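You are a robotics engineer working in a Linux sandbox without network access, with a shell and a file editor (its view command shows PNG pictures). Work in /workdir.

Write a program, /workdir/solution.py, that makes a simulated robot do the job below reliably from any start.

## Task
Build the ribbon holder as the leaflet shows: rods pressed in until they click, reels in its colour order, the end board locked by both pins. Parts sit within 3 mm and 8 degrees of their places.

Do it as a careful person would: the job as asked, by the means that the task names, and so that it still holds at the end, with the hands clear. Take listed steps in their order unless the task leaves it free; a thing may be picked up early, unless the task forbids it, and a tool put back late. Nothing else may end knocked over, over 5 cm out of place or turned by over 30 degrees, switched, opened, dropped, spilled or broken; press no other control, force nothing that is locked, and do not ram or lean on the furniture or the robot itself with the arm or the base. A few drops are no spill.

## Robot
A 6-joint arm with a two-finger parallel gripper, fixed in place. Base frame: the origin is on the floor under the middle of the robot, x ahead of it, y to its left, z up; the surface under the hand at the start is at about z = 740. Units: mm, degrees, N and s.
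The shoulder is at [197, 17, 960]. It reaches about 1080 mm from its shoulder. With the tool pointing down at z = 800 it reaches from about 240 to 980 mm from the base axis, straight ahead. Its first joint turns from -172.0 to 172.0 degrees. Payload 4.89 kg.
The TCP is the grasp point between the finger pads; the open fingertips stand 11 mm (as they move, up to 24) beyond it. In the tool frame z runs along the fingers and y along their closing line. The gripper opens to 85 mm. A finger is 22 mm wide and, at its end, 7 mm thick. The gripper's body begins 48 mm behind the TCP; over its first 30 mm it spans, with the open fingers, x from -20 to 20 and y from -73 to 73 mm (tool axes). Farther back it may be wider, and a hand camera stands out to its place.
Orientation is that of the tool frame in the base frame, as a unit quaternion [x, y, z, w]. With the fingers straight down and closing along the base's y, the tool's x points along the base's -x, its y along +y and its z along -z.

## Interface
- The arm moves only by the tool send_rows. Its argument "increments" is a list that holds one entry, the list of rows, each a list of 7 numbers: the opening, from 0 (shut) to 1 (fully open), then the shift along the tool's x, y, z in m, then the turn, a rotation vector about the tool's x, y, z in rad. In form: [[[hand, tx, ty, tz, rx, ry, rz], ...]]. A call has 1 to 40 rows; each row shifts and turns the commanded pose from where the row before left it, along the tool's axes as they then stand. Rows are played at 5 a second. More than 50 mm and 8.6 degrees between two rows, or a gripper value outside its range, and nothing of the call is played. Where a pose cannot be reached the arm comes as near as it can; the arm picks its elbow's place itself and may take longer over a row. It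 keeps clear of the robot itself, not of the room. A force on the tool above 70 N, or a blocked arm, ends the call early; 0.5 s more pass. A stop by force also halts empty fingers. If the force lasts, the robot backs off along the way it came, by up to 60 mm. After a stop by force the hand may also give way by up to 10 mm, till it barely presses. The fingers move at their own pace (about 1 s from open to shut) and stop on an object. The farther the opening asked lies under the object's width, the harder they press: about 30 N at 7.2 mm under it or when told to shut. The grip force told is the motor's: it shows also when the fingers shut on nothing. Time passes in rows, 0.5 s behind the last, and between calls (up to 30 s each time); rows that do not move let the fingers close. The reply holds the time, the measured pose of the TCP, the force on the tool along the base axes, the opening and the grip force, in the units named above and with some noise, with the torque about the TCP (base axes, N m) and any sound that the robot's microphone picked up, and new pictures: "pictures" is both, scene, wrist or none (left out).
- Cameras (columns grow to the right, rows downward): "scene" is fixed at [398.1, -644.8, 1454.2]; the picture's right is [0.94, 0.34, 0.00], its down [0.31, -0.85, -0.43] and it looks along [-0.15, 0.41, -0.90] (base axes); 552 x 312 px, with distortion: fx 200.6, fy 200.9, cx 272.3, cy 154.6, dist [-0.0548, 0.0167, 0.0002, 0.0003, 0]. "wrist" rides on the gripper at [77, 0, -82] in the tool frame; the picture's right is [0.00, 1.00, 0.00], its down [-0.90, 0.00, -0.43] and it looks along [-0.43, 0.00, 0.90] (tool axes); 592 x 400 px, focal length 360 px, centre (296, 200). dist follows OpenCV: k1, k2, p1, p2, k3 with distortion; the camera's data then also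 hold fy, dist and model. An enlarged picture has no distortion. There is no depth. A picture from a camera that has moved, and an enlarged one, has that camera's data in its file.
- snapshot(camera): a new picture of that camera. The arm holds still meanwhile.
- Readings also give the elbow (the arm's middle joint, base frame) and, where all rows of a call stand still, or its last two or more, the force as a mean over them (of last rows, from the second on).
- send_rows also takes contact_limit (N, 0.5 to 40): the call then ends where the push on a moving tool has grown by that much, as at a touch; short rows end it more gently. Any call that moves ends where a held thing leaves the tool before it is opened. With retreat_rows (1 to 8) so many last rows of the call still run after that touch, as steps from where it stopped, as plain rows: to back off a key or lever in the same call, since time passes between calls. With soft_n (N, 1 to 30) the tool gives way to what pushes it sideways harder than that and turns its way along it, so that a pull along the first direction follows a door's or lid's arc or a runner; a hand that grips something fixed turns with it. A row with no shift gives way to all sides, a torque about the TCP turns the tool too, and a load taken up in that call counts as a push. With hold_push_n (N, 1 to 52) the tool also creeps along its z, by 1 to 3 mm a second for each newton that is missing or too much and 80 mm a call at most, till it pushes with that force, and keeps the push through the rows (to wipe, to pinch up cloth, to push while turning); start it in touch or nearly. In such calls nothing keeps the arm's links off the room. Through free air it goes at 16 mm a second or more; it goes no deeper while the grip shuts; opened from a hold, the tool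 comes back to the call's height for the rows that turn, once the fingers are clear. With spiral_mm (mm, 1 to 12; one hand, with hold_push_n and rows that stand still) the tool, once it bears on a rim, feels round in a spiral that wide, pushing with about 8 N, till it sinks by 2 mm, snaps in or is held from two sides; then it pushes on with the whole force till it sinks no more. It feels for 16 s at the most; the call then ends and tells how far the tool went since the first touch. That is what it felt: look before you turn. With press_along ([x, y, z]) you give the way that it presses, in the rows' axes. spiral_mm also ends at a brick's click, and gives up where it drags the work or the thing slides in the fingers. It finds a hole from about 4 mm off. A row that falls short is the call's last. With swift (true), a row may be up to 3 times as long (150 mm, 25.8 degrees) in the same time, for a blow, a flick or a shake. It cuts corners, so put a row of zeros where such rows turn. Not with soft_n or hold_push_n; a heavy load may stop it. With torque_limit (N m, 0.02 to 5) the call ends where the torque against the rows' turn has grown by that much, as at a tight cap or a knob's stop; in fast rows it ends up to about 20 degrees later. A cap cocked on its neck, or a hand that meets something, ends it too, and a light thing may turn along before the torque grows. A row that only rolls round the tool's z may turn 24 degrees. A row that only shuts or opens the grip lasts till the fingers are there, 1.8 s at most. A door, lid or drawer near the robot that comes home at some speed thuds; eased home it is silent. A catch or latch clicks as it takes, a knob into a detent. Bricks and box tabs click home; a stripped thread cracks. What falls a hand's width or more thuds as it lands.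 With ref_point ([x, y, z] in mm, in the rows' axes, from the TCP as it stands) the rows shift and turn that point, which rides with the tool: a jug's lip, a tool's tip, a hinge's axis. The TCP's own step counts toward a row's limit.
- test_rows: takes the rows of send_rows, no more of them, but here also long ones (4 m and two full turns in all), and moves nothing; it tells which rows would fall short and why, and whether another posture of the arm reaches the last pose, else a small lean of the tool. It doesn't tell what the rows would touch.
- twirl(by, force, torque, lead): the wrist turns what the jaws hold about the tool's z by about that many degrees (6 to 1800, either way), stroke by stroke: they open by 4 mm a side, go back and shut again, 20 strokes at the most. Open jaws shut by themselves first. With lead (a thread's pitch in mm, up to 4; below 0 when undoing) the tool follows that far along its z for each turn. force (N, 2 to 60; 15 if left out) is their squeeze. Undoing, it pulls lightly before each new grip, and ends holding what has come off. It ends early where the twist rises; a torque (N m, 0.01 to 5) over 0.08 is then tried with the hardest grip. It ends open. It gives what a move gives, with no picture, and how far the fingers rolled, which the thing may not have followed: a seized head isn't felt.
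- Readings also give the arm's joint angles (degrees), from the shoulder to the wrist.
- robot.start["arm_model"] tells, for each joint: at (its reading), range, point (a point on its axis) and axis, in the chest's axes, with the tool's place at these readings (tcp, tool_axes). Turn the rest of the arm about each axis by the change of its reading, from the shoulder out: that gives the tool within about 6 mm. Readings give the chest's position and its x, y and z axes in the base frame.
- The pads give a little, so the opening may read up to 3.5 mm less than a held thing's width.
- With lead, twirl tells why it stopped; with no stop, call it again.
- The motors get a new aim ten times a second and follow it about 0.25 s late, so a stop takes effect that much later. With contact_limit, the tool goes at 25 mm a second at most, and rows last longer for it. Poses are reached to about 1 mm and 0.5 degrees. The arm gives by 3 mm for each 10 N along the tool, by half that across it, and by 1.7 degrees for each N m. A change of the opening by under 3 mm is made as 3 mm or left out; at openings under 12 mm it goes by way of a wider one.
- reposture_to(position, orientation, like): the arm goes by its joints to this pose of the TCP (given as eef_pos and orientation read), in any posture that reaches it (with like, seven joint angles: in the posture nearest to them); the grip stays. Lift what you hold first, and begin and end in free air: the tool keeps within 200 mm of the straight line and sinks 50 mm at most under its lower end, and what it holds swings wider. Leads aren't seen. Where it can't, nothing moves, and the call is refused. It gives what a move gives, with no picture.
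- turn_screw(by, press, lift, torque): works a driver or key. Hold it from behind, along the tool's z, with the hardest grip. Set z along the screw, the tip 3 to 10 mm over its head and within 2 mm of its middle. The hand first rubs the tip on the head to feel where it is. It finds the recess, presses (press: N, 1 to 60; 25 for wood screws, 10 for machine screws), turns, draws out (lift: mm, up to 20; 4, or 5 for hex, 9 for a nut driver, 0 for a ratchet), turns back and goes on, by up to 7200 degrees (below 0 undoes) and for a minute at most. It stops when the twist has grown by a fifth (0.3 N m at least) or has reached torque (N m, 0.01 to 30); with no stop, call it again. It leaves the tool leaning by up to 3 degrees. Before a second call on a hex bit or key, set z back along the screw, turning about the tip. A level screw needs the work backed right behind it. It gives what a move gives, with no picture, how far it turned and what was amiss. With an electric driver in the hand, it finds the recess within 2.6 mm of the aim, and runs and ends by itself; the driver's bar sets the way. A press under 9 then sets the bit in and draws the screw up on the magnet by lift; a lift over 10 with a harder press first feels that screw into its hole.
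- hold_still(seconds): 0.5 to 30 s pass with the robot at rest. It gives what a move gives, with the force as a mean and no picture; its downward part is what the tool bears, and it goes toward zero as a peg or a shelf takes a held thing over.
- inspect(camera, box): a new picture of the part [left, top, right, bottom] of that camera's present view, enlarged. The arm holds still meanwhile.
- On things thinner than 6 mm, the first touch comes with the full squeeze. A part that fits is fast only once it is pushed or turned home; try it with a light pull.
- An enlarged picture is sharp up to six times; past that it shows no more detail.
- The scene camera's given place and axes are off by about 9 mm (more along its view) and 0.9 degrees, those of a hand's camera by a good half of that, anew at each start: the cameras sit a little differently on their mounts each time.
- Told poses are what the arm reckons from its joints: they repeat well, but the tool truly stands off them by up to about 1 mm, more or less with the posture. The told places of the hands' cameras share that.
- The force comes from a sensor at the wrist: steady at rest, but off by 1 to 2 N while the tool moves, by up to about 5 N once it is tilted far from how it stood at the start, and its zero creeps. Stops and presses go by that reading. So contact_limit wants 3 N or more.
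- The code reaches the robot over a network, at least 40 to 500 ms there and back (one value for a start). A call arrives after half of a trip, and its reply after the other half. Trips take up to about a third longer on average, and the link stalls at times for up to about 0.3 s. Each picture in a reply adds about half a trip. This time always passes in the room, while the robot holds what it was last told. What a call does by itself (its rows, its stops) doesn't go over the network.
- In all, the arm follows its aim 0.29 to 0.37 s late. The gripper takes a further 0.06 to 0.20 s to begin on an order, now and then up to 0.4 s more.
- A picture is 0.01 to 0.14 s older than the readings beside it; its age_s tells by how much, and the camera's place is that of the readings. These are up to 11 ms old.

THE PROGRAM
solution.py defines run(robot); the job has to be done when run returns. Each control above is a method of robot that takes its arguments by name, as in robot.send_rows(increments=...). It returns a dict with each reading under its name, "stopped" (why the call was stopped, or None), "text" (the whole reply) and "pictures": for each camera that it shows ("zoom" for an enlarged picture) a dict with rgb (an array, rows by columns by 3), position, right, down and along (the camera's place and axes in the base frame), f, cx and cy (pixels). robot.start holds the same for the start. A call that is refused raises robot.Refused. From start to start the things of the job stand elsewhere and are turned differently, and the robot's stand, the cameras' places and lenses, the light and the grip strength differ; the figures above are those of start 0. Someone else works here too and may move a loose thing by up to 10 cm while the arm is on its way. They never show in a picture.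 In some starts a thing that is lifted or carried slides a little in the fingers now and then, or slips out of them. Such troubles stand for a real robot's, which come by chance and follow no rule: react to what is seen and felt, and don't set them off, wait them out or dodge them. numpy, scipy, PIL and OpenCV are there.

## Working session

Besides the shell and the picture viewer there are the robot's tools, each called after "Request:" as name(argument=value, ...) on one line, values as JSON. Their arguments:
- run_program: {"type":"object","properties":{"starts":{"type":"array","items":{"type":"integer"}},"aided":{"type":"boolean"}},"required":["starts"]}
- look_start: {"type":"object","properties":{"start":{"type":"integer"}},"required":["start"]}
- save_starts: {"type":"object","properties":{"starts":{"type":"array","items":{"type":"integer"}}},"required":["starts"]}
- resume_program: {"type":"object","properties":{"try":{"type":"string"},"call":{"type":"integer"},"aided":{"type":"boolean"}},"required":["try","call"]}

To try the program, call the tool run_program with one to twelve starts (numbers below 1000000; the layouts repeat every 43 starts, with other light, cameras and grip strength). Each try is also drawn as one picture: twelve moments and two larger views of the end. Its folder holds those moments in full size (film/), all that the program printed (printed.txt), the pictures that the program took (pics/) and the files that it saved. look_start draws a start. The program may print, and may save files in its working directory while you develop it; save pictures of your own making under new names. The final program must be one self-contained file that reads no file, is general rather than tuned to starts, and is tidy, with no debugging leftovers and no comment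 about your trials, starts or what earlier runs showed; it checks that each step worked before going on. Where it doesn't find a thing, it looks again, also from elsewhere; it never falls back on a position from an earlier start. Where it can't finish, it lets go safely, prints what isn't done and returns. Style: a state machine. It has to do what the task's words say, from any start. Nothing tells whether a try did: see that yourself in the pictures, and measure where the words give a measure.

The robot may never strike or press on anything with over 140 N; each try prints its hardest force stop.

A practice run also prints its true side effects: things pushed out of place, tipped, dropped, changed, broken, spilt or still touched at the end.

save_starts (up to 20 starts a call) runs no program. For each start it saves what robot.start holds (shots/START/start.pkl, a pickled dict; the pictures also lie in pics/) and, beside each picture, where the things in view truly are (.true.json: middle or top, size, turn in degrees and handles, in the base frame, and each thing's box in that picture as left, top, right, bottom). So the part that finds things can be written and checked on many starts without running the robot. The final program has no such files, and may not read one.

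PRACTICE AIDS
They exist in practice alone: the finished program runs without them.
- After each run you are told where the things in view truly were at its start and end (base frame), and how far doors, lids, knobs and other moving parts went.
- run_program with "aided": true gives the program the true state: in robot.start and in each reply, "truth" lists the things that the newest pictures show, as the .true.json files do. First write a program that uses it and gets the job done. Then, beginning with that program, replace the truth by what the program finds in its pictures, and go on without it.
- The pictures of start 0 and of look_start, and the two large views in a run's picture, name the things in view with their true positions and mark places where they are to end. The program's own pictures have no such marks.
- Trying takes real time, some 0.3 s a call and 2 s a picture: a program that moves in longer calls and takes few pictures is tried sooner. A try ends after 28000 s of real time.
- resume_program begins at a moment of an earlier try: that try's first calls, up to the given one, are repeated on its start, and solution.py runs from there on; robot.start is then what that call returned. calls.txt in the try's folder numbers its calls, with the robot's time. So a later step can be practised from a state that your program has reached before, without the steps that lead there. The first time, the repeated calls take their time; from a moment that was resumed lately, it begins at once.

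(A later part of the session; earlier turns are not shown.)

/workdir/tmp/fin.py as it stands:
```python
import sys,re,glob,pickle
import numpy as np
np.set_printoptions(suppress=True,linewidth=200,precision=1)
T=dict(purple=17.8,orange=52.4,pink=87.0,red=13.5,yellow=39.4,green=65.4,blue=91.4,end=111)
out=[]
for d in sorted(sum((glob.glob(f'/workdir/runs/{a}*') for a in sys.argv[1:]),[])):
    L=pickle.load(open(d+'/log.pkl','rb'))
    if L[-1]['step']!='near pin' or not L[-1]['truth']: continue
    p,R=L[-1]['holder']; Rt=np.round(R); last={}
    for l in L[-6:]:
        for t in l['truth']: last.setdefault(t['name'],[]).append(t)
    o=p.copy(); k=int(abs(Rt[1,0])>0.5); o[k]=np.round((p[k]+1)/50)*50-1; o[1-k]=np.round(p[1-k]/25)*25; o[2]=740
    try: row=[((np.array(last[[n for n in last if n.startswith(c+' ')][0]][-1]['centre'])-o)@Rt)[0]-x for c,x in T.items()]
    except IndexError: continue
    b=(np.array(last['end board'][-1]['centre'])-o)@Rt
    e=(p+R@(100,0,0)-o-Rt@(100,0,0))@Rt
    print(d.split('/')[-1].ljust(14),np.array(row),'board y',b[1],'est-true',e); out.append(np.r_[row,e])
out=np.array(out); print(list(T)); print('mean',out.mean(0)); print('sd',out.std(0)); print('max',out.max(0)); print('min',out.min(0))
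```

Request:
run_program(starts=[130,131,132,133,134,135,136,137,138,139,140,141], aided=true)

```text
start 130: the program ran to its end; ended at 547 s after 275 calls; force stops 0; side effects: none; picture: runs/032_start130/film.png
truly, at the start (base frame, mm): locking pin middle [197.0, -558.0, 761.0], turned 110.0 degrees; locking pin middle [96.0, -615.0, 761.0], turned -163.0 degrees; end board middle [114.0, -348.0, 791.0], turned 165.0 degrees; red ribbon reel middle [734.0, -447.0, 776.0], turned 70.0 degrees; yellow ribbon reel middle [654.0, -339.0, 776.0], turned 70.0 degrees; green ribbon reel middle [793.0, -461.0, 776.0], turned 70.0 degrees; blue ribbon reel middle [724.0, -355.0, 776.0], turned 70.0 degrees; purple ribbon reel middle [615.0, -421.0, 776.0], turned 70.0 degrees; orange ribbon reel middle [794.0, -371.0, 776.0], turned 70.0 degrees; pink ribbon reel middle [676.0, -435.0, 776.0], turned 70.0 degrees; holder rod middle [223.0, -320.0, 771.0], turned -17.0 degrees; holder rod middle [210.0, -371.0, 771.0], turned -17.0 degrees; rod rest middle [184.0, -366.0, 755.0], turned 165.0 degrees
truly, at the end (base frame, mm): locking pin middle [372.0, -537.0, 764.0], turned 110.0 degrees; locking pin middle [372.0, -413.0, 764.0], turned -163.0 degrees; end board middle [388.0, -475.0, 790.0], turned 0.0 degrees; red ribbon reel middle [486.0, -437.0, 791.0], turned -77.0 degrees; yellow ribbon reel middle [460.0, -437.0, 791.0], turned -78.0 degrees; green ribbon reel middle [432.0, -437.0, 791.0], turned -78.0 degrees; blue ribbon reel middle [407.0, -437.0, 791.0], turned -89.0 degrees; purple ribbon reel middle [482.0, -513.0, 791.0], turned -87.0 degrees; orange ribbon reel middle [448.0, -513.0, 791.0], turned 89.0 degrees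; pink ribbon reel middle [414.0, -513.0, 791.0], turned -75.0 degrees; holder rod middle [443.0, -437.0, 792.0], turned -76.0 degrees; holder rod middle [443.0, -513.0, 792.0], turned -87.0 degrees; rod rest middle [184.0, -366.0, 755.0], turned 165.0 degrees; ribbon holder leaflet middle [535.0, -762.0, 873.0], turned -176.0 degrees; reel cradle middle [714.0, -398.0, 748.0], turned 167.0 degrees
The ribbon holder is built.

start 131: the program ran to its end; ended at 456 s after 255 calls; force stops 0; side effects: none; picture: runs/032_start131/film.png
truly, at the start (base frame, mm): locking pin middle [446.0, -584.0, 761.0], turned -28.0 degrees; locking pin middle [266.0, -624.0, 761.0], turned 95.0 degrees; end board middle [218.0, -484.0, 791.0], turned 176.0 degrees; red ribbon reel middle [889.0, -435.0, 776.0], turned 86.0 degrees; yellow ribbon reel middle [781.0, -354.0, 776.0], turned 86.0 degrees; green ribbon reel middle [948.0, -431.0, 776.0], turned 86.0 degrees; blue ribbon reel middle [853.0, -349.0, 776.0], turned 86.0 degrees; purple ribbon reel middle [767.0, -443.0, 776.0], turned 86.0 degrees; orange ribbon reel middle [924.0, -344.0, 776.0], turned 86.0 degrees; pink ribbon reel middle [830.0, -439.0, 776.0], turned 86.0 degrees; holder rod middle [320.0, -438.0, 771.0], turned -6.0 degrees; holder rod middle [316.0, -490.0, 771.0], turned -6.0 degrees; rod rest middle [290.0, -490.0, 755.0], turned 176.0 degrees
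truly, at the end (base frame, mm): locking pin middle [522.0, -587.0, 764.0], turned -28.0 degrees; locking pin middle [522.0, -463.0, 764.0], turned 95.0 degrees; end board middle [537.0, -524.0, 790.0], turned 0.0 degrees; red ribbon reel middle [636.0, -487.0, 791.0], turned -35.0 degrees; yellow ribbon reel middle [609.0, -487.0, 791.0], turned -67.0 degrees; green ribbon reel middle [583.0, -487.0, 791.0], turned -75.0 degrees; blue ribbon reel middle [557.0, -487.0, 791.0], turned -78.0 degrees; purple ribbon reel middle [632.0, -563.0, 791.0], turned 90.0 degrees; orange ribbon reel middle [598.0, -563.0, 791.0], turned 88.0 degrees; pink ribbon reel middle [562.0, -563.0, 791.0], turned 81.0 degrees; holder rod middle [593.0, -487.0, 792.0], turned -60.0 degrees; holder rod middle [593.0, -563.0, 792.0], turned 79.0 degrees; rod rest middle [290.0, -489.0, 755.0], turned 176.0 degrees; ribbon holder leaflet middle [608.0, -820.0, 873.0], turned 167.0 degrees; reel cradle middle [856.0, -393.0, 748.0], turned -176.0 degrees
The ribbon holder is built.

start 132: the program ran to its end; ended at 460 s after 259 calls; force stops 0; side effects: none; picture: runs/032_start132/film.png
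truly, at the start (base frame, mm): locking pin middle [326.0, -656.0, 761.0], turned -107.0 degrees; locking pin middle [247.0, -609.0, 761.0], turned 102.0 degrees; end board middle [102.0, -425.0, 791.0], turned -180.0 degrees; red ribbon reel middle [745.0, -513.0, 776.0], turned 51.0 degrees; yellow ribbon reel middle [704.0, -385.0, 776.0], turned 51.0 degrees; green ribbon reel middle [797.0, -544.0, 776.0], turned 51.0 degrees; blue ribbon reel middle [765.0, -422.0, 776.0], turned 51.0 degrees; purple ribbon reel middle [641.0, -450.0, 776.0], turned 51.0 degrees; orange ribbon reel middle [827.0, -460.0, 776.0], turned 51.0 degrees; pink ribbon reel middle [695.0, -483.0, 776.0], turned 51.0 degrees; holder rod middle [200.0, -370.0, 771.0], turned -2.0 degrees; holder rod middle [200.0, -422.0, 771.0], turned -2.0 degrees; reel cradle middle [742.0, -460.0, 748.0], turned 149.0 degrees
truly, at the end (base frame, mm): locking pin middle [422.0, -587.0, 764.0], turned -107.0 degrees; locking pin middle [422.0, -463.0, 764.0], turned 102.0 degrees; end board middle [437.0, -525.0, 790.0], turned 180.0 degrees; red ribbon reel middle [536.0, -487.0, 791.0], turned 81.0 degrees; yellow ribbon reel middle [510.0, -487.0, 791.0], turned -89.0 degrees; green ribbon reel middle [483.0, -487.0, 791.0], turned -90.0 degrees; blue ribbon reel middle [457.0, -487.0, 791.0], turned 76.0 degrees; purple ribbon reel middle [532.0, -563.0, 791.0], turned 89.0 degrees; orange ribbon reel middle [498.0, -563.0, 791.0], turned 90.0 degrees; pink ribbon reel middle [462.0, -563.0, 791.0], turned -89.0 degrees; holder rod middle [493.0, -487.0, 792.0], turned 81.0 degrees; holder rod middle [493.0, -563.0, 792.0], turned -89.0 degrees; rod rest middle [174.0, -424.0, 755.0],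 turned -180.0 degrees; reel cradle middle [742.0, -460.0, 748.0], turned 149.0 degrees; ribbon holder leaflet middle [598.0, -812.0, 873.0], turned -169.0 degrees
The ribbon holder is built.

start 133: the program ran to its end; ended at 508 s after 252 calls; force stops 0; side effects: none; picture: runs/032_start133/film.png
truly, at the start (base frame, mm): locking pin middle [609.0, 263.0, 761.0], turned 79.0 degrees; locking pin middle [416.0, 176.0, 766.0], turned -84.0 degrees; end board middle [367.0, 86.0, 791.0], turned -84.0 degrees; red ribbon reel middle [390.0, 722.0, 776.0], turned 178.0 degrees; yellow ribbon reel middle [313.0, 612.0, 776.0], turned 178.0 degrees; green ribbon reel middle [384.0, 782.0, 776.0], turned 178.0 degrees; blue ribbon reel middle [306.0, 683.0, 776.0], turned 178.0 degrees; purple ribbon reel middle [403.0, 601.0, 776.0], turned 178.0 degrees; orange ribbon reel middle [299.0, 755.0, 776.0], turned 178.0 degrees; pink ribbon reel middle [396.0, 663.0, 776.0], turned 178.0 degrees; holder rod middle [303.0, 178.0, 771.0], turned 95.0 degrees; holder rod middle [355.0, 184.0, 771.0], turned 95.0 degrees; rod rest middle [360.0, 158.0, 755.0], turned -84.0 degrees; ribbon holder leaflet middle [662.0, 526.0, 873.0], turned -85.0 degrees
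truly, at the end (base frame, mm): locking pin middle [487.0, 372.0, 764.0], turned 79.0 degrees; locking pin middle [363.0, 372.0, 764.0], turned -85.0 degrees; end board middle [426.0, 387.0, 790.0], turned -90.0 degrees; red ribbon reel middle [387.0, 486.0, 791.0], turned 171.0 degrees; yellow ribbon reel middle [387.0, 460.0, 791.0], turned 1.0 degrees; green ribbon reel middle [387.0, 432.0, 791.0], turned 1.0 degrees; blue ribbon reel middle [387.0, 407.0, 791.0], turned 172.0 degrees; purple ribbon reel middle [463.0, 482.0, 791.0], turned 175.0 degrees; orange ribbon reel middle [463.0, 448.0, 791.0], turned 179.0 degrees; pink ribbon reel middle [463.0, 410.0, 791.0], turned 180.0 degrees; holder rod middle [387.0, 443.0, 792.0], turned 173.0 degrees; holder rod middle [463.0, 443.0, 792.0], turned 157.0 degrees; rod rest middle [359.0, 158.0, 755.0], turned -84.0 degrees; ribbon holder leaflet middle [662.0, 526.0, 873.0], turned -85.0 degrees; reel cradle middle [350.0, 688.0, 748.0], turned -84.0 degrees
The ribbon holder is built.

start 134: the program ran to its end; ended at 528 s after 275 calls; force stops 0; side effects: none; picture: runs/032_start134/film.png
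truly, at the start (base frame, mm): locking pin middle [218.0, -572.0, 761.0], turned -103.0 degrees; locking pin middle [171.0, -457.0, 766.0], turned -178.0 degrees; end board middle [85.0, -402.0, 791.0], turned -178.0 degrees; red ribbon reel middle [802.0, -575.0, 776.0], turned 87.0 degrees; yellow ribbon reel middle [693.0, -496.0, 776.0], turned 87.0 degrees; green ribbon reel middle [862.0, -570.0, 776.0], turned 87.0 degrees; blue ribbon reel middle [764.0, -490.0, 776.0], turned 87.0 degrees; purple ribbon reel middle [680.0, -586.0, 776.0], turned 87.0 degrees; orange ribbon reel middle [836.0, -484.0, 776.0], turned 87.0 degrees; pink ribbon reel middle [743.0, -581.0, 776.0], turned 87.0 degrees; holder rod middle [182.0, -345.0, 771.0], turned 0.0 degrees; holder rod middle [183.0, -397.0, 771.0], turned 0.0 degrees
truly, at the end (base frame, mm): locking pin middle [422.0, -537.0, 764.0], turned -103.0 degrees; locking pin middle [422.0, -413.0, 764.0], turned -178.0 degrees; end board middle [438.0, -475.0, 790.0], turned -180.0 degrees; red ribbon reel middle [536.0, -437.0, 791.0], turned 88.0 degrees; yellow ribbon reel middle [511.0, -437.0, 791.0], turned -90.0 degrees; green ribbon reel middle [483.0, -437.0, 791.0], turned -89.0 degrees; blue ribbon reel middle [456.0, -437.0, 791.0], turned -88.0 degrees; purple ribbon reel middle [532.0, -513.0, 791.0], turned 54.0 degrees; orange ribbon reel middle [498.0, -513.0, 791.0], turned 88.0 degrees; pink ribbon reel middle [461.0, -513.0, 791.0], turned 72.0 degrees; holder rod middle [493.0, -437.0, 792.0], turned 89.0 degrees; holder rod middle [493.0, -513.0, 792.0], turned 59.0 degrees; rod rest middle [157.0, -399.0, 755.0], turned -178.0 degrees; ribbon holder leaflet middle [478.0, -801.0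, 873.0], turned 179.0 degrees; reel cradle middle [768.0, -534.0, 748.0], turned -175.0 degrees
The ribbon holder is built.

start 135: the program ran to its end; ended at 497 s after 274 calls; force stops 0; side effects: none; picture: runs/032_start135/film.png
truly, at the start (base frame, mm): locking pin middle [610.0, -231.0, 761.0], turned -42.0 degrees; locking pin middle [592.0, -282.0, 761.0], turned -174.0 degrees; end board middle [461.0, -403.0, 791.0], turned -86.0 degrees; red ribbon reel middle [665.0, 314.0, 776.0], turned 175.0 degrees; yellow ribbon reel middle [582.0, 208.0, 776.0], turned 175.0 degrees; green ribbon reel middle [662.0, 374.0, 776.0], turned 175.0 degrees; blue ribbon reel middle [579.0, 280.0, 776.0], turned 175.0 degrees; purple ribbon reel middle [671.0, 192.0, 776.0], turned 175.0 degrees; orange ribbon reel middle [575.0, 352.0, 776.0], turned 175.0 degrees; pink ribbon reel middle [668.0, 255.0, 776.0], turned 175.0 degrees; holder rod middle [400.0, -308.0, 771.0], turned 92.0 degrees; holder rod middle [452.0, -304.0, 771.0], turned 92.0 degrees; rod rest middle [456.0, -331.0, 755.0], turned -86.0 degrees; ribbon holder leaflet middle [818.0, -90.0, 873.0], turned -96.0 degrees
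truly, at the end (base frame, mm): locking pin middle [637.0, -78.0, 764.0], turned -42.0 degrees; locking pin middle [513.0, -78.0, 764.0], turned -174.0 degrees; end board middle [574.0, -62.0, 790.0], turned -90.0 degrees; red ribbon reel middle [537.0, 36.0, 791.0], turned 0.0 degrees; yellow ribbon reel middle [537.0, 11.0, 791.0], turned 171.0 degrees; green ribbon reel middle [537.0, -17.0, 791.0], turned 1.0 degrees; blue ribbon reel middle [537.0, -42.0, 791.0], turned 171.0 degrees; purple ribbon reel middle [613.0, 32.0, 791.0], turned 164.0 degrees; orange ribbon reel middle [613.0, -2.0, 791.0], turned 179.0 degrees; pink ribbon reel middle [613.0, -36.0, 791.0], turned 180.0 degrees; holder rod middle [537.0, -6.0, 792.0], turned 173.0 degrees; holder rod middle [613.0, -6.0, 792.0], turned 153.0 degrees; rod rest middle [456.0, -331.0, 755.0], turned -86.0 degrees; ribbon holder leaflet middle [818.0, -90.0, 873.0], turned -96.0 degrees; reel cradle middle [622.0, 282.0, 748.0], turned -87.0 degrees
The ribbon holder is built.

start 136: the program ran to its end; ended at 459 s after 260 calls; force stops 0; side effects: none; picture: runs/032_start136/film.png
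truly, at the start (base frame, mm): locking pin middle [416.0, 227.0, 761.0], turned -9.0 degrees; locking pin middle [468.0, 91.0, 766.0], turned -86.0 degrees; end board middle [416.0, 3.0, 791.0], turned -86.0 degrees; red ribbon reel middle [465.0, 646.0, 776.0], turned 160.0 degrees; yellow ribbon reel middle [357.0, 566.0, 776.0], turned 160.0 degrees; green ribbon reel middle [478.0, 705.0, 776.0], turned 160.0 degrees; blue ribbon reel middle [373.0, 636.0, 776.0], turned 160.0 degrees; purple ribbon reel middle [439.0, 527.0, 776.0], turned 160.0 degrees; orange ribbon reel middle [388.0, 707.0, 776.0], turned 160.0 degrees; pink ribbon reel middle [452.0, 589.0, 776.0], turned 160.0 degrees; holder rod middle [356.0, 98.0, 771.0], turned 92.0 degrees; holder rod middle [408.0, 102.0, 771.0], turned 92.0 degrees; reel cradle middle [416.0, 627.0, 748.0], turned -103.0 degrees; ribbon holder leaflet middle [738.0, 305.0, 873.0], turned -97.0 degrees
truly, at the end (base frame, mm): locking pin middle [363.0, 322.0, 764.0], turned -9.0 degrees; locking pin middle [487.0, 322.0, 764.0], turned -87.0 degrees; end board middle [425.0, 338.0, 790.0], turned -90.0 degrees; red ribbon reel middle [387.0, 436.0, 791.0], turned 2.0 degrees; yellow ribbon reel middle [387.0, 410.0, 791.0], turned 27.0 degrees; green ribbon reel middle [387.0, 383.0, 791.0], turned 0.0 degrees; blue ribbon reel middle [387.0, 358.0, 791.0], turned 1.0 degrees; purple ribbon reel middle [463.0, 431.0, 791.0], turned 179.0 degrees; orange ribbon reel middle [463.0, 397.0, 791.0], turned 179.0 degrees; pink ribbon reel middle [463.0, 362.0, 791.0], turned 180.0 degrees; holder rod middle [387.0, 393.0, 792.0], turned 66.0 degrees; holder rod middle [463.0, 393.0, 792.0], turned 179.0 degrees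; rod rest middle [410.0, 75.0, 755.0], turned -86.0 degrees; reel cradle middle [415.0, 627.0, 748.0], turned -103.0 degrees; ribbon holder leaflet middle [738.0, 305.0, 873.0], turned -97.0 degrees
The ribbon holder is built.

start 137: the program ran to its end; ended at 435 s after 269 calls; force stops 0; side effects: none; picture: runs/032_start137/film.png
truly, at the start (base frame, mm): locking pin middle [550.0, -357.0, 766.0], turned -147.0 degrees; locking pin middle [509.0, -384.0, 766.0], turned -147.0 degrees; end board middle [407.0, -382.0, 791.0], turned -147.0 degrees; red ribbon reel middle [766.0, 86.0, 776.0], turned 118.0 degrees; yellow ribbon reel middle [632.0, 98.0, 776.0], turned 118.0 degrees; green ribbon reel middle [815.0, 122.0, 776.0], turned 118.0 degrees; blue ribbon reel middle [690.0, 140.0, 776.0], turned 118.0 degrees; purple ribbon reel middle [667.0, 15.0, 776.0], turned 118.0 degrees; orange ribbon reel middle [748.0, 182.0, 776.0], turned 118.0 degrees; pink ribbon reel middle [718.0, 52.0, 776.0], turned 118.0 degrees; holder rod middle [459.0, -283.0, 771.0], turned 32.0 degrees; holder rod middle [488.0, -326.0, 771.0], turned 32.0 degrees; rod rest middle [467.0, -343.0, 755.0], turned -147.0 degrees; pom-pom packet middle [134.0, -495.0, 749.0], turned -57.0 degrees
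truly, at the end (base frame, mm): locking pin middle [520.0, -135.0, 764.0], turned -147.0 degrees; locking pin middle [607.0, -223.0, 765.0], turned -146.0 degrees; end board middle [574.0, -168.0, 790.0], turned -135.0 degrees; red ribbon reel middle [618.0, -72.0, 791.0], turned 130.0 degrees; yellow ribbon reel middle [598.0, -90.0, 791.0], turned -44.0 degrees; green ribbon reel middle [579.0, -110.0, 791.0], turned 131.0 degrees; blue ribbon reel middle [561.0, -128.0, 791.0], turned 130.0 degrees; purple ribbon reel middle [668.0, -128.0, 791.0], turned 135.0 degrees; orange ribbon reel middle [643.0, -153.0, 791.0], turned 134.0 degrees; pink ribbon reel middle [618.0, -178.0, 791.0], turned 134.0 degrees; holder rod middle [587.0, -102.0, 792.0], turned 130.0 degrees; holder rod middle [641.0, -155.0, 792.0], turned 131.0 degrees; rod rest middle [467.0, -343.0, 755.0], turned -147.0 degrees; reel cradle middle [716.0, 105.0, 748.0], turned -144.0 degrees; ribbon holder leaflet middle [832.0, -339.0, 873.0], turned -129.0 degrees
The ribbon holder is built.

start 138: the program ran to its end; ended at 610 s after 285 calls; force stops 0; side effects: none; picture: runs/032_start138/film.png
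truly, at the start (base frame, mm): locking pin middle [533.0, 326.0, 761.0], turned -174.0 degrees; locking pin middle [447.0, 92.0, 766.0], turned -97.0 degrees; end board middle [378.0, 16.0, 791.0], turned -97.0 degrees; red ribbon reel middle [393.0, 755.0, 776.0], turned -158.0 degrees; yellow ribbon reel middle [366.0, 623.0, 776.0], turned -158.0 degrees; green ribbon reel middle [364.0, 807.0, 776.0], turned -158.0 degrees; blue ribbon reel middle [331.0, 685.0, 776.0], turned -158.0 degrees; purple ribbon reel middle [453.0, 648.0, 776.0], turned -158.0 degrees; orange ribbon reel middle [296.0, 748.0, 776.0], turned -158.0 degrees; pink ribbon reel middle [422.0, 703.0, 776.0], turned -158.0 degrees; holder rod middle [337.0, 120.0, 771.0], turned 81.0 degrees; holder rod middle [389.0, 114.0, 771.0], turned 81.0 degrees; rod rest middle [388.0, 87.0, 755.0], turned -97.0 degrees; ribbon holder leaflet middle [705.0, 412.0, 873.0], turned -91.0 degrees
truly, at the end (base frame, mm): locking pin middle [487.0, 372.0, 764.0], turned -174.0 degrees; locking pin middle [363.0, 372.0, 764.0], turned 91.0 degrees; end board middle [426.0, 388.0, 790.0], turned -90.0 degrees; red ribbon reel middle [386.0, 486.0, 791.0], turned 179.0 degrees; yellow ribbon reel middle [387.0, 461.0, 791.0], turned 0.0 degrees; green ribbon reel middle [387.0, 434.0, 791.0], turned 1.0 degrees; blue ribbon reel middle [387.0, 406.0, 791.0], turned 178.0 degrees; purple ribbon reel middle [463.0, 481.0, 791.0], turned 3.0 degrees; orange ribbon reel middle [463.0, 447.0, 791.0], turned 179.0 degrees; pink ribbon reel middle [463.0, 413.0, 791.0], turned 163.0 degrees; holder rod middle [387.0, 443.0, 792.0], turned 179.0 degrees; holder rod middle [463.0, 443.0, 792.0], turned 3.0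 degrees; rod rest middle [388.0, 87.0, 755.0], turned -97.0 degrees; ribbon holder leaflet middle [705.0, 412.0, 873.0], turned -91.0 degrees; reel cradle middle [369.0, 707.0, 748.0], turned -61.0 degrees
The ribbon holder is built.

start 139: the program ran to its end; ended at 547 s after 299 calls; force stops 0; side effects: none; picture: runs/032_start139/film.png
truly, at the start (base frame, mm): locking pin middle [552.0, -642.0, 761.0], turned -5.0 degrees; locking pin middle [287.0, -535.0, 766.0], turned -149.0 degrees; end board middle [185.0, -529.0, 791.0], turned -149.0 degrees; red ribbon reel middle [839.0, -477.0, 776.0], turned 82.0 degrees; yellow ribbon reel middle [738.0, -389.0, 776.0], turned 82.0 degrees; green ribbon reel middle [899.0, -478.0, 776.0], turned 82.0 degrees; blue ribbon reel middle [810.0, -389.0, 776.0], turned 82.0 degrees; purple ribbon reel middle [717.0, -476.0, 776.0], turned 82.0 degrees; orange ribbon reel middle [882.0, -390.0, 776.0], turned 82.0 degrees; pink ribbon reel middle [780.0, -477.0, 776.0], turned 82.0 degrees; holder rod middle [242.0, -432.0, 771.0], turned 30.0 degrees; holder rod middle [269.0, -477.0, 771.0], turned 30.0 degrees
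truly, at the end (base frame, mm): locking pin middle [522.0, -463.0, 764.0], turned -36.0 degrees; locking pin middle [522.0, -587.0, 764.0], turned -150.0 degrees; end board middle [538.0, -524.0, 790.0], turned -180.0 degrees; red ribbon reel middle [636.0, -487.0, 791.0], turned -90.0 degrees; yellow ribbon reel middle [610.0, -487.0, 791.0], turned -90.0 degrees; green ribbon reel middle [582.0, -487.0, 791.0], turned -90.0 degrees; blue ribbon reel middle [556.0, -487.0, 791.0], turned -84.0 degrees; purple ribbon reel middle [632.0, -563.0, 791.0], turned 89.0 degrees; orange ribbon reel middle [598.0, -563.0, 791.0], turned -89.0 degrees; pink ribbon reel middle [562.0, -563.0, 791.0], turned 89.0 degrees; holder rod middle [593.0, -487.0, 792.0], turned -89.0 degrees; holder rod middle [593.0, -563.0, 792.0], turned -89.0 degrees; rod rest middle [247.0, -492.0, 755.0], turned -149.0 degrees; reel cradle middle [809.0, -434.0, 748.0], turned 180.0 degrees; ribbon holder leaflet middle [601.0, -849.0, 873.0], turned -178.0 degrees
The ribbon holder is built.

start 140: the program ran to its end; ended at 562 s after 269 calls; force stops 0; side effects: none; picture: runs/032_start140/film.png
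truly, at the start (base frame, mm): locking pin middle [443.0, 457.0, 761.0], turned -3.0 degrees; locking pin middle [406.0, 251.0, 766.0], turned -125.0 degrees; end board middle [310.0, 216.0, 791.0], turned -125.0 degrees; red ribbon reel middle [416.0, 857.0, 776.0], turned 168.0 degrees; yellow ribbon reel middle [320.0, 763.0, 776.0], turned 168.0 degrees; green ribbon reel middle [421.0, 917.0, 776.0], turned 168.0 degrees; blue ribbon reel middle [326.0, 835.0, 776.0], turned 168.0 degrees; purple ribbon reel middle [406.0, 736.0, 776.0], turned 168.0 degrees; orange ribbon reel middle [332.0, 907.0, 776.0], turned 168.0 degrees; pink ribbon reel middle [411.0, 799.0, 776.0], turned 168.0 degrees; holder rod middle [323.0, 328.0, 771.0], turned 53.0 degrees; holder rod middle [365.0, 298.0, 771.0], turned 53.0 degrees; rod rest middle [351.0, 275.0, 755.0], turned -125.0 degrees; ribbon holder leaflet middle [627.0, 665.0, 873.0], turned -94.0 degrees
truly, at the end (base frame, mm): locking pin middle [487.0, 522.0, 764.0], turned -2.0 degrees; locking pin middle [363.0, 522.0, 764.0], turned -126.0 degrees; end board middle [425.0, 538.0, 790.0], turned -90.0 degrees; red ribbon reel middle [387.0, 636.0, 791.0], turned 0.0 degrees; yellow ribbon reel middle [387.0, 610.0, 791.0], turned 3.0 degrees; green ribbon reel middle [387.0, 583.0, 791.0], turned 2.0 degrees; blue ribbon reel middle [386.0, 557.0, 791.0], turned 2.0 degrees; purple ribbon reel middle [463.0, 631.0, 791.0], turned 180.0 degrees; orange ribbon reel middle [463.0, 596.0, 791.0], turned 4.0 degrees; pink ribbon reel middle [463.0, 561.0, 791.0], turned 4.0 degrees; holder rod middle [463.0, 594.0, 792.0], turned 4.0 degrees; holder rod middle [387.0, 594.0, 792.0], turned 2.0 degrees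; rod rest middle [352.0, 275.0, 755.0], turned -125.0 degrees; ribbon holder leaflet middle [627.0, 665.0, 873.0], turned -94.0 degrees; reel cradle middle [370.0, 831.0, 748.0], turned -95.0 degrees
The ribbon holder is built.

start 141: the program ran to its end; ended at 467 s after 255 calls; force stops 0; side effects: none; picture: runs/032_start141/film.png
truly, at the start (base frame, mm): locking pin middle [415.0, 226.0, 761.0], turned -113.0 degrees; locking pin middle [462.0, 12.0, 766.0], turned -116.0 degrees; end board middle [374.0, -38.0, 791.0], turned -116.0 degrees; red ribbon reel middle [391.0, 672.0, 776.0], turned 157.0 degrees; yellow ribbon reel middle [279.0, 598.0, 776.0], turned 157.0 degrees; green ribbon reel middle [407.0, 730.0, 776.0], turned 157.0 degrees; blue ribbon reel middle [298.0, 667.0, 776.0], turned 157.0 degrees; purple ribbon reel middle [358.0, 555.0, 776.0], turned 157.0 degrees; orange ribbon reel middle [318.0, 736.0, 776.0], turned 157.0 degrees; pink ribbon reel middle [375.0, 615.0, 776.0], turned 157.0 degrees; holder rod middle [368.0, 74.0, 771.0], turned 63.0 degrees; holder rod middle [415.0, 51.0, 771.0], turned 63.0 degrees
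truly, at the end (base frame, mm): locking pin middle [487.0, 322.0, 764.0], turned -112.0 degrees; locking pin middle [363.0, 322.0, 764.0], turned -115.0 degrees; end board middle [425.0, 338.0, 790.0], turned 90.0 degrees; red ribbon reel middle [387.0, 435.0, 791.0], turned 1.0 degrees; yellow ribbon reel middle [387.0, 409.0, 791.0], turned 146.0 degrees; green ribbon reel middle [387.0, 382.0, 791.0], turned 1.0 degrees; blue ribbon reel middle [387.0, 356.0, 791.0], turned 1.0 degrees; purple ribbon reel middle [463.0, 431.0, 791.0], turned 179.0 degrees; orange ribbon reel middle [463.0, 397.0, 791.0], turned 177.0 degrees; pink ribbon reel middle [463.0, 361.0, 791.0], turned 180.0 degrees; holder rod middle [387.0, 393.0, 792.0], turned 163.0 degrees; holder rod middle [463.0, 393.0, 792.0], turned 177.0 degrees; ribbon holder leaflet middle [677.0, 295.0, 873.0], turned -89.0 degrees; rod rest middle [405.0, 26.0, 755.0], turned -116.0 degrees; reel cradle middle [341.0, 655.0, 748.0], turned -106.0 degrees
The ribbon holder is built.
```

```bash
cd /workdir && ls && cat build.sh && wc -l src/*.py && python3 odd.py 032 | head -80 && python3 tmp/fin.py 032 | head -40
```

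```text
__pycache__
build.sh
devlib.py
mkdrop.sh
odd.py
pics
runs
sheet.py
shots
solution.py
src
src_v1
src_v2
src_v3
src_v4
start0
tmp
#!/bin/bash
# usage: build.sh [extra files]  -> solution.py
cd /workdir; cat src/[a-y]_*.py "$@" > solution.py; python3 -m py_compile solution.py
   171 src/a_geom.py
   188 src/b_parts.py
   172 src/c_arm.py
   265 src/d_sight.py
   348 src/e_find.py
   186 src/f_room.py
   164 src/g_holds.py
   526 src/h_job.py
  2020 total
== 032_start130 cpu 25.05737 [546s c275] report 
   [44s c26] search far rod
   [44s c26] search far rod | discover rod pale wood (array([ 288.4, -106. ,   30.9]), 3, array([ 55.4, -14.6,  -0.1])) true-est [-0.5 -0.8  1.1] tilt 90
   [100s c54] search near rod
   [100s c54] search near rod | discover rod pale wood (array([ 274.9, -156. ,   31.2]), 3, array([ 55.4, -14.6,   0.2])) true-est [-0.4 -0.7  0.9] tilt 90
== 032_start131 cpu 20.74968 [456s c255] report 
   [182s c108] carry pink reel | measure 0.58 shift [0.1 1.1 0.2] turn [ 0.1 -4.6 -0.2] holder [-0.6 -0.5  0.6] w 53.5 true-est [ 0.3  1.1 -1. ] tilt 95
== 032_start132 cpu 19.34437 [460s c259] report 
== 032_start133 cpu 21.22106 [508s c252] report 
== 032_start134 cpu 20.35174 [528s c275] report 
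== 032_start135 cpu 21.48442 [497s c274] report 
   [281s c167] carry green reel | EXC Slipped stopped in row 24: the held thing left the tool; the commanded pose is now the measured one
   [287s c169] after_slip green reel
   [292s c171] search green reel
   [292s c171] search green reel | discover reel green (array([210.5, -28.9,  12.4]), 3, array([-1.1, -1.5, 57.3])) true-est [ 0.2 -0.5 -0.1] tilt 180
== 032_start136 cpu 20.68337 [459s c260] report 
== 032_start137 cpu 21.60702 [435s c269] report 
   [217s c137] press red reel
== 032_start138 cpu 27.51272 [610s c285] report 
   [176s c91] carry orange reel | measure 0.65 shift [-0.5 -0.2  1.4] turn [ 0.  -6.5  0.3] holder [-0.9 -0.2  0.2] w 53.6 true-est [ 0.5 -0.2  1.2] tilt 97
   [421s c207] carry end board | measure 0.68 shift [0.6 0.  7.3] turn [-0.2  0.8  0.3] holder [-0.5  0.5  0.4] w 12.2 true-est [-0.3 -0.8  1.6] tilt 0
   [529s c255] carry near pin | EXC Slipped stopped in row 5: the held thing left the tool; the commanded pose is now the measured one
   [531s c257] after_slip near pin
   [537s c259] search near pin
   [537s c259] search near pin | discover pin red (array([445.9,  21.6,  23.6]), 3, array([57.3,  0.1,  0. ])) true-est [0.3 0.5 1. ] tilt 87
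   [574s c273] carry near pin | measure 0.83 shift [0.3 0.1 1.7] turn [0. 8. 0.] holder [-0.3 -0.1 -0. ] w 17.5 true-est [ 0.8 -0.   1.4] tilt 6
== 032_start139 cpu 28.65988 [547s c299] report 
   [21s c16] survey  | discover reel purple None
   [21s c16] survey  | discover pin red None
   [108s c67] search purple reel
   [108s c67] search purple reel | discover reel purple (array([-69.4, -46.2,  35.5]), 3, array([-57.3,   0.9,  -0.1])) true-est [-0.  -0.9  1.2] tilt 90
   [446s c248] back_off far pin
   [455s c253] back_off far pin
   [490s c273] search near pin
   [490s c273] search near pin | discover pin red (array([ 99. , 116.5,  20.4]), 3, array([ 0.5,  1. , 57.3])) true-est [-0.4 -0.6  1.8] tilt 0
== 032_start140 cpu 26.02517 [562s c269] report 
   [47s c26] search far rod
   [47s c26] search far rod | discover rod pale wood (array([ 321.1, -102.7,   31.6]), 3, array([-46.8,  33.1,  -0.3])) true-est [-0.3  0.4  0.1] tilt 90
   [106s c54] search near rod
   [106s c54] search near rod | discover rod pale wood (array([351. , -60.2,  31.1]), 3, array([-46.9,  33. ,  -0. ])) true-est [-0.1 -0.1  0.6] tilt 90
== 032_start141 cpu 19.89179 [467s c255] report 
032_start130   [-0.8 -1.4 -2.  -0.5 -0.4  1.6  0.6  0. ] board y 0.0 est-true [ 0.5  1.6 -0.8]
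032_start131   [-0.8 -1.4  0.  -0.5  0.6  0.6  0.6  1. ] board y -1.0 est-true [-0.  -0.  -0.3]
032_start132   [-0.8 -1.4  0.  -0.5 -0.4  0.6  0.6  1. ] board y 0.0 est-true [-0.6  0.1 -0.4]
032_start133   [-0.8 -1.4  2.  -0.5 -0.4  1.6  0.6  1. ] board y 1.0 est-true [ 0.2 -0.2 -0.2]
032_start134   [-0.8 -1.4  1.  -0.5 -1.4  0.6  1.6  0. ] board y 0.0 est-true [-0.1 -0.6 -0.8]
032_start135   [-0.8 -1.4 -2.  -0.5 -1.4  0.6 -0.4  0. ] board y -1.0 est-true [ 0.2  0.1 -0.1]
032_start136   [ 0.2 -0.4  0.  -0.5 -0.4  0.6 -0.4  0. ] board y 0.0 est-true [-0.  -1.   0.4]
032_start137   [ -8.8   6.6  22.  -10.5   1.6  14.6  24.6  32. ] board y -9.0 est-true [-74.1  -9.4  -0.4]
032_start138   [ 0.2 -0.4 -1.  -0.5 -1.4 -0.4  1.6  0. ] board y 1.0 est-true [ 0.7  0.  -0.8]
032_start139   [-0.8 -1.4  0.  -0.5 -0.4  1.6  1.6  0. ] board y -1.0 est-true [ 0.4  1.2 -1.3]
032_start140   [ 0.2  0.6  1.  -0.5 -0.4  0.6  0.6  0. ] board y 0.0 est-true [-0.1 -0.2 -0.4]
032_start141   [ 0.2 -0.4  1.   0.5  0.6  1.6  1.6  0. ] board y 0.0 est-true [ 0.   0.1 -0.4]
['purple', 'orange', 'pink', 'red', 'yellow', 'green', 'blue', 'end']
mean [-1.1 -0.3  1.8 -1.2 -0.3  2.   2.8  2.9 -6.1 -0.7 -0.5]
sd [ 2.4  2.2  6.2  2.8  0.9  3.8  6.6  8.8 20.5  2.7  0.4]
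max [ 0.2  6.6 22.   0.5  1.6 14.6 24.6 32.   0.7  1.6  0.4]
min [ -8.8  -1.4  -2.  -10.5  -1.4  -0.4  -0.4   0.  -74.1  -9.4  -1.3]
```

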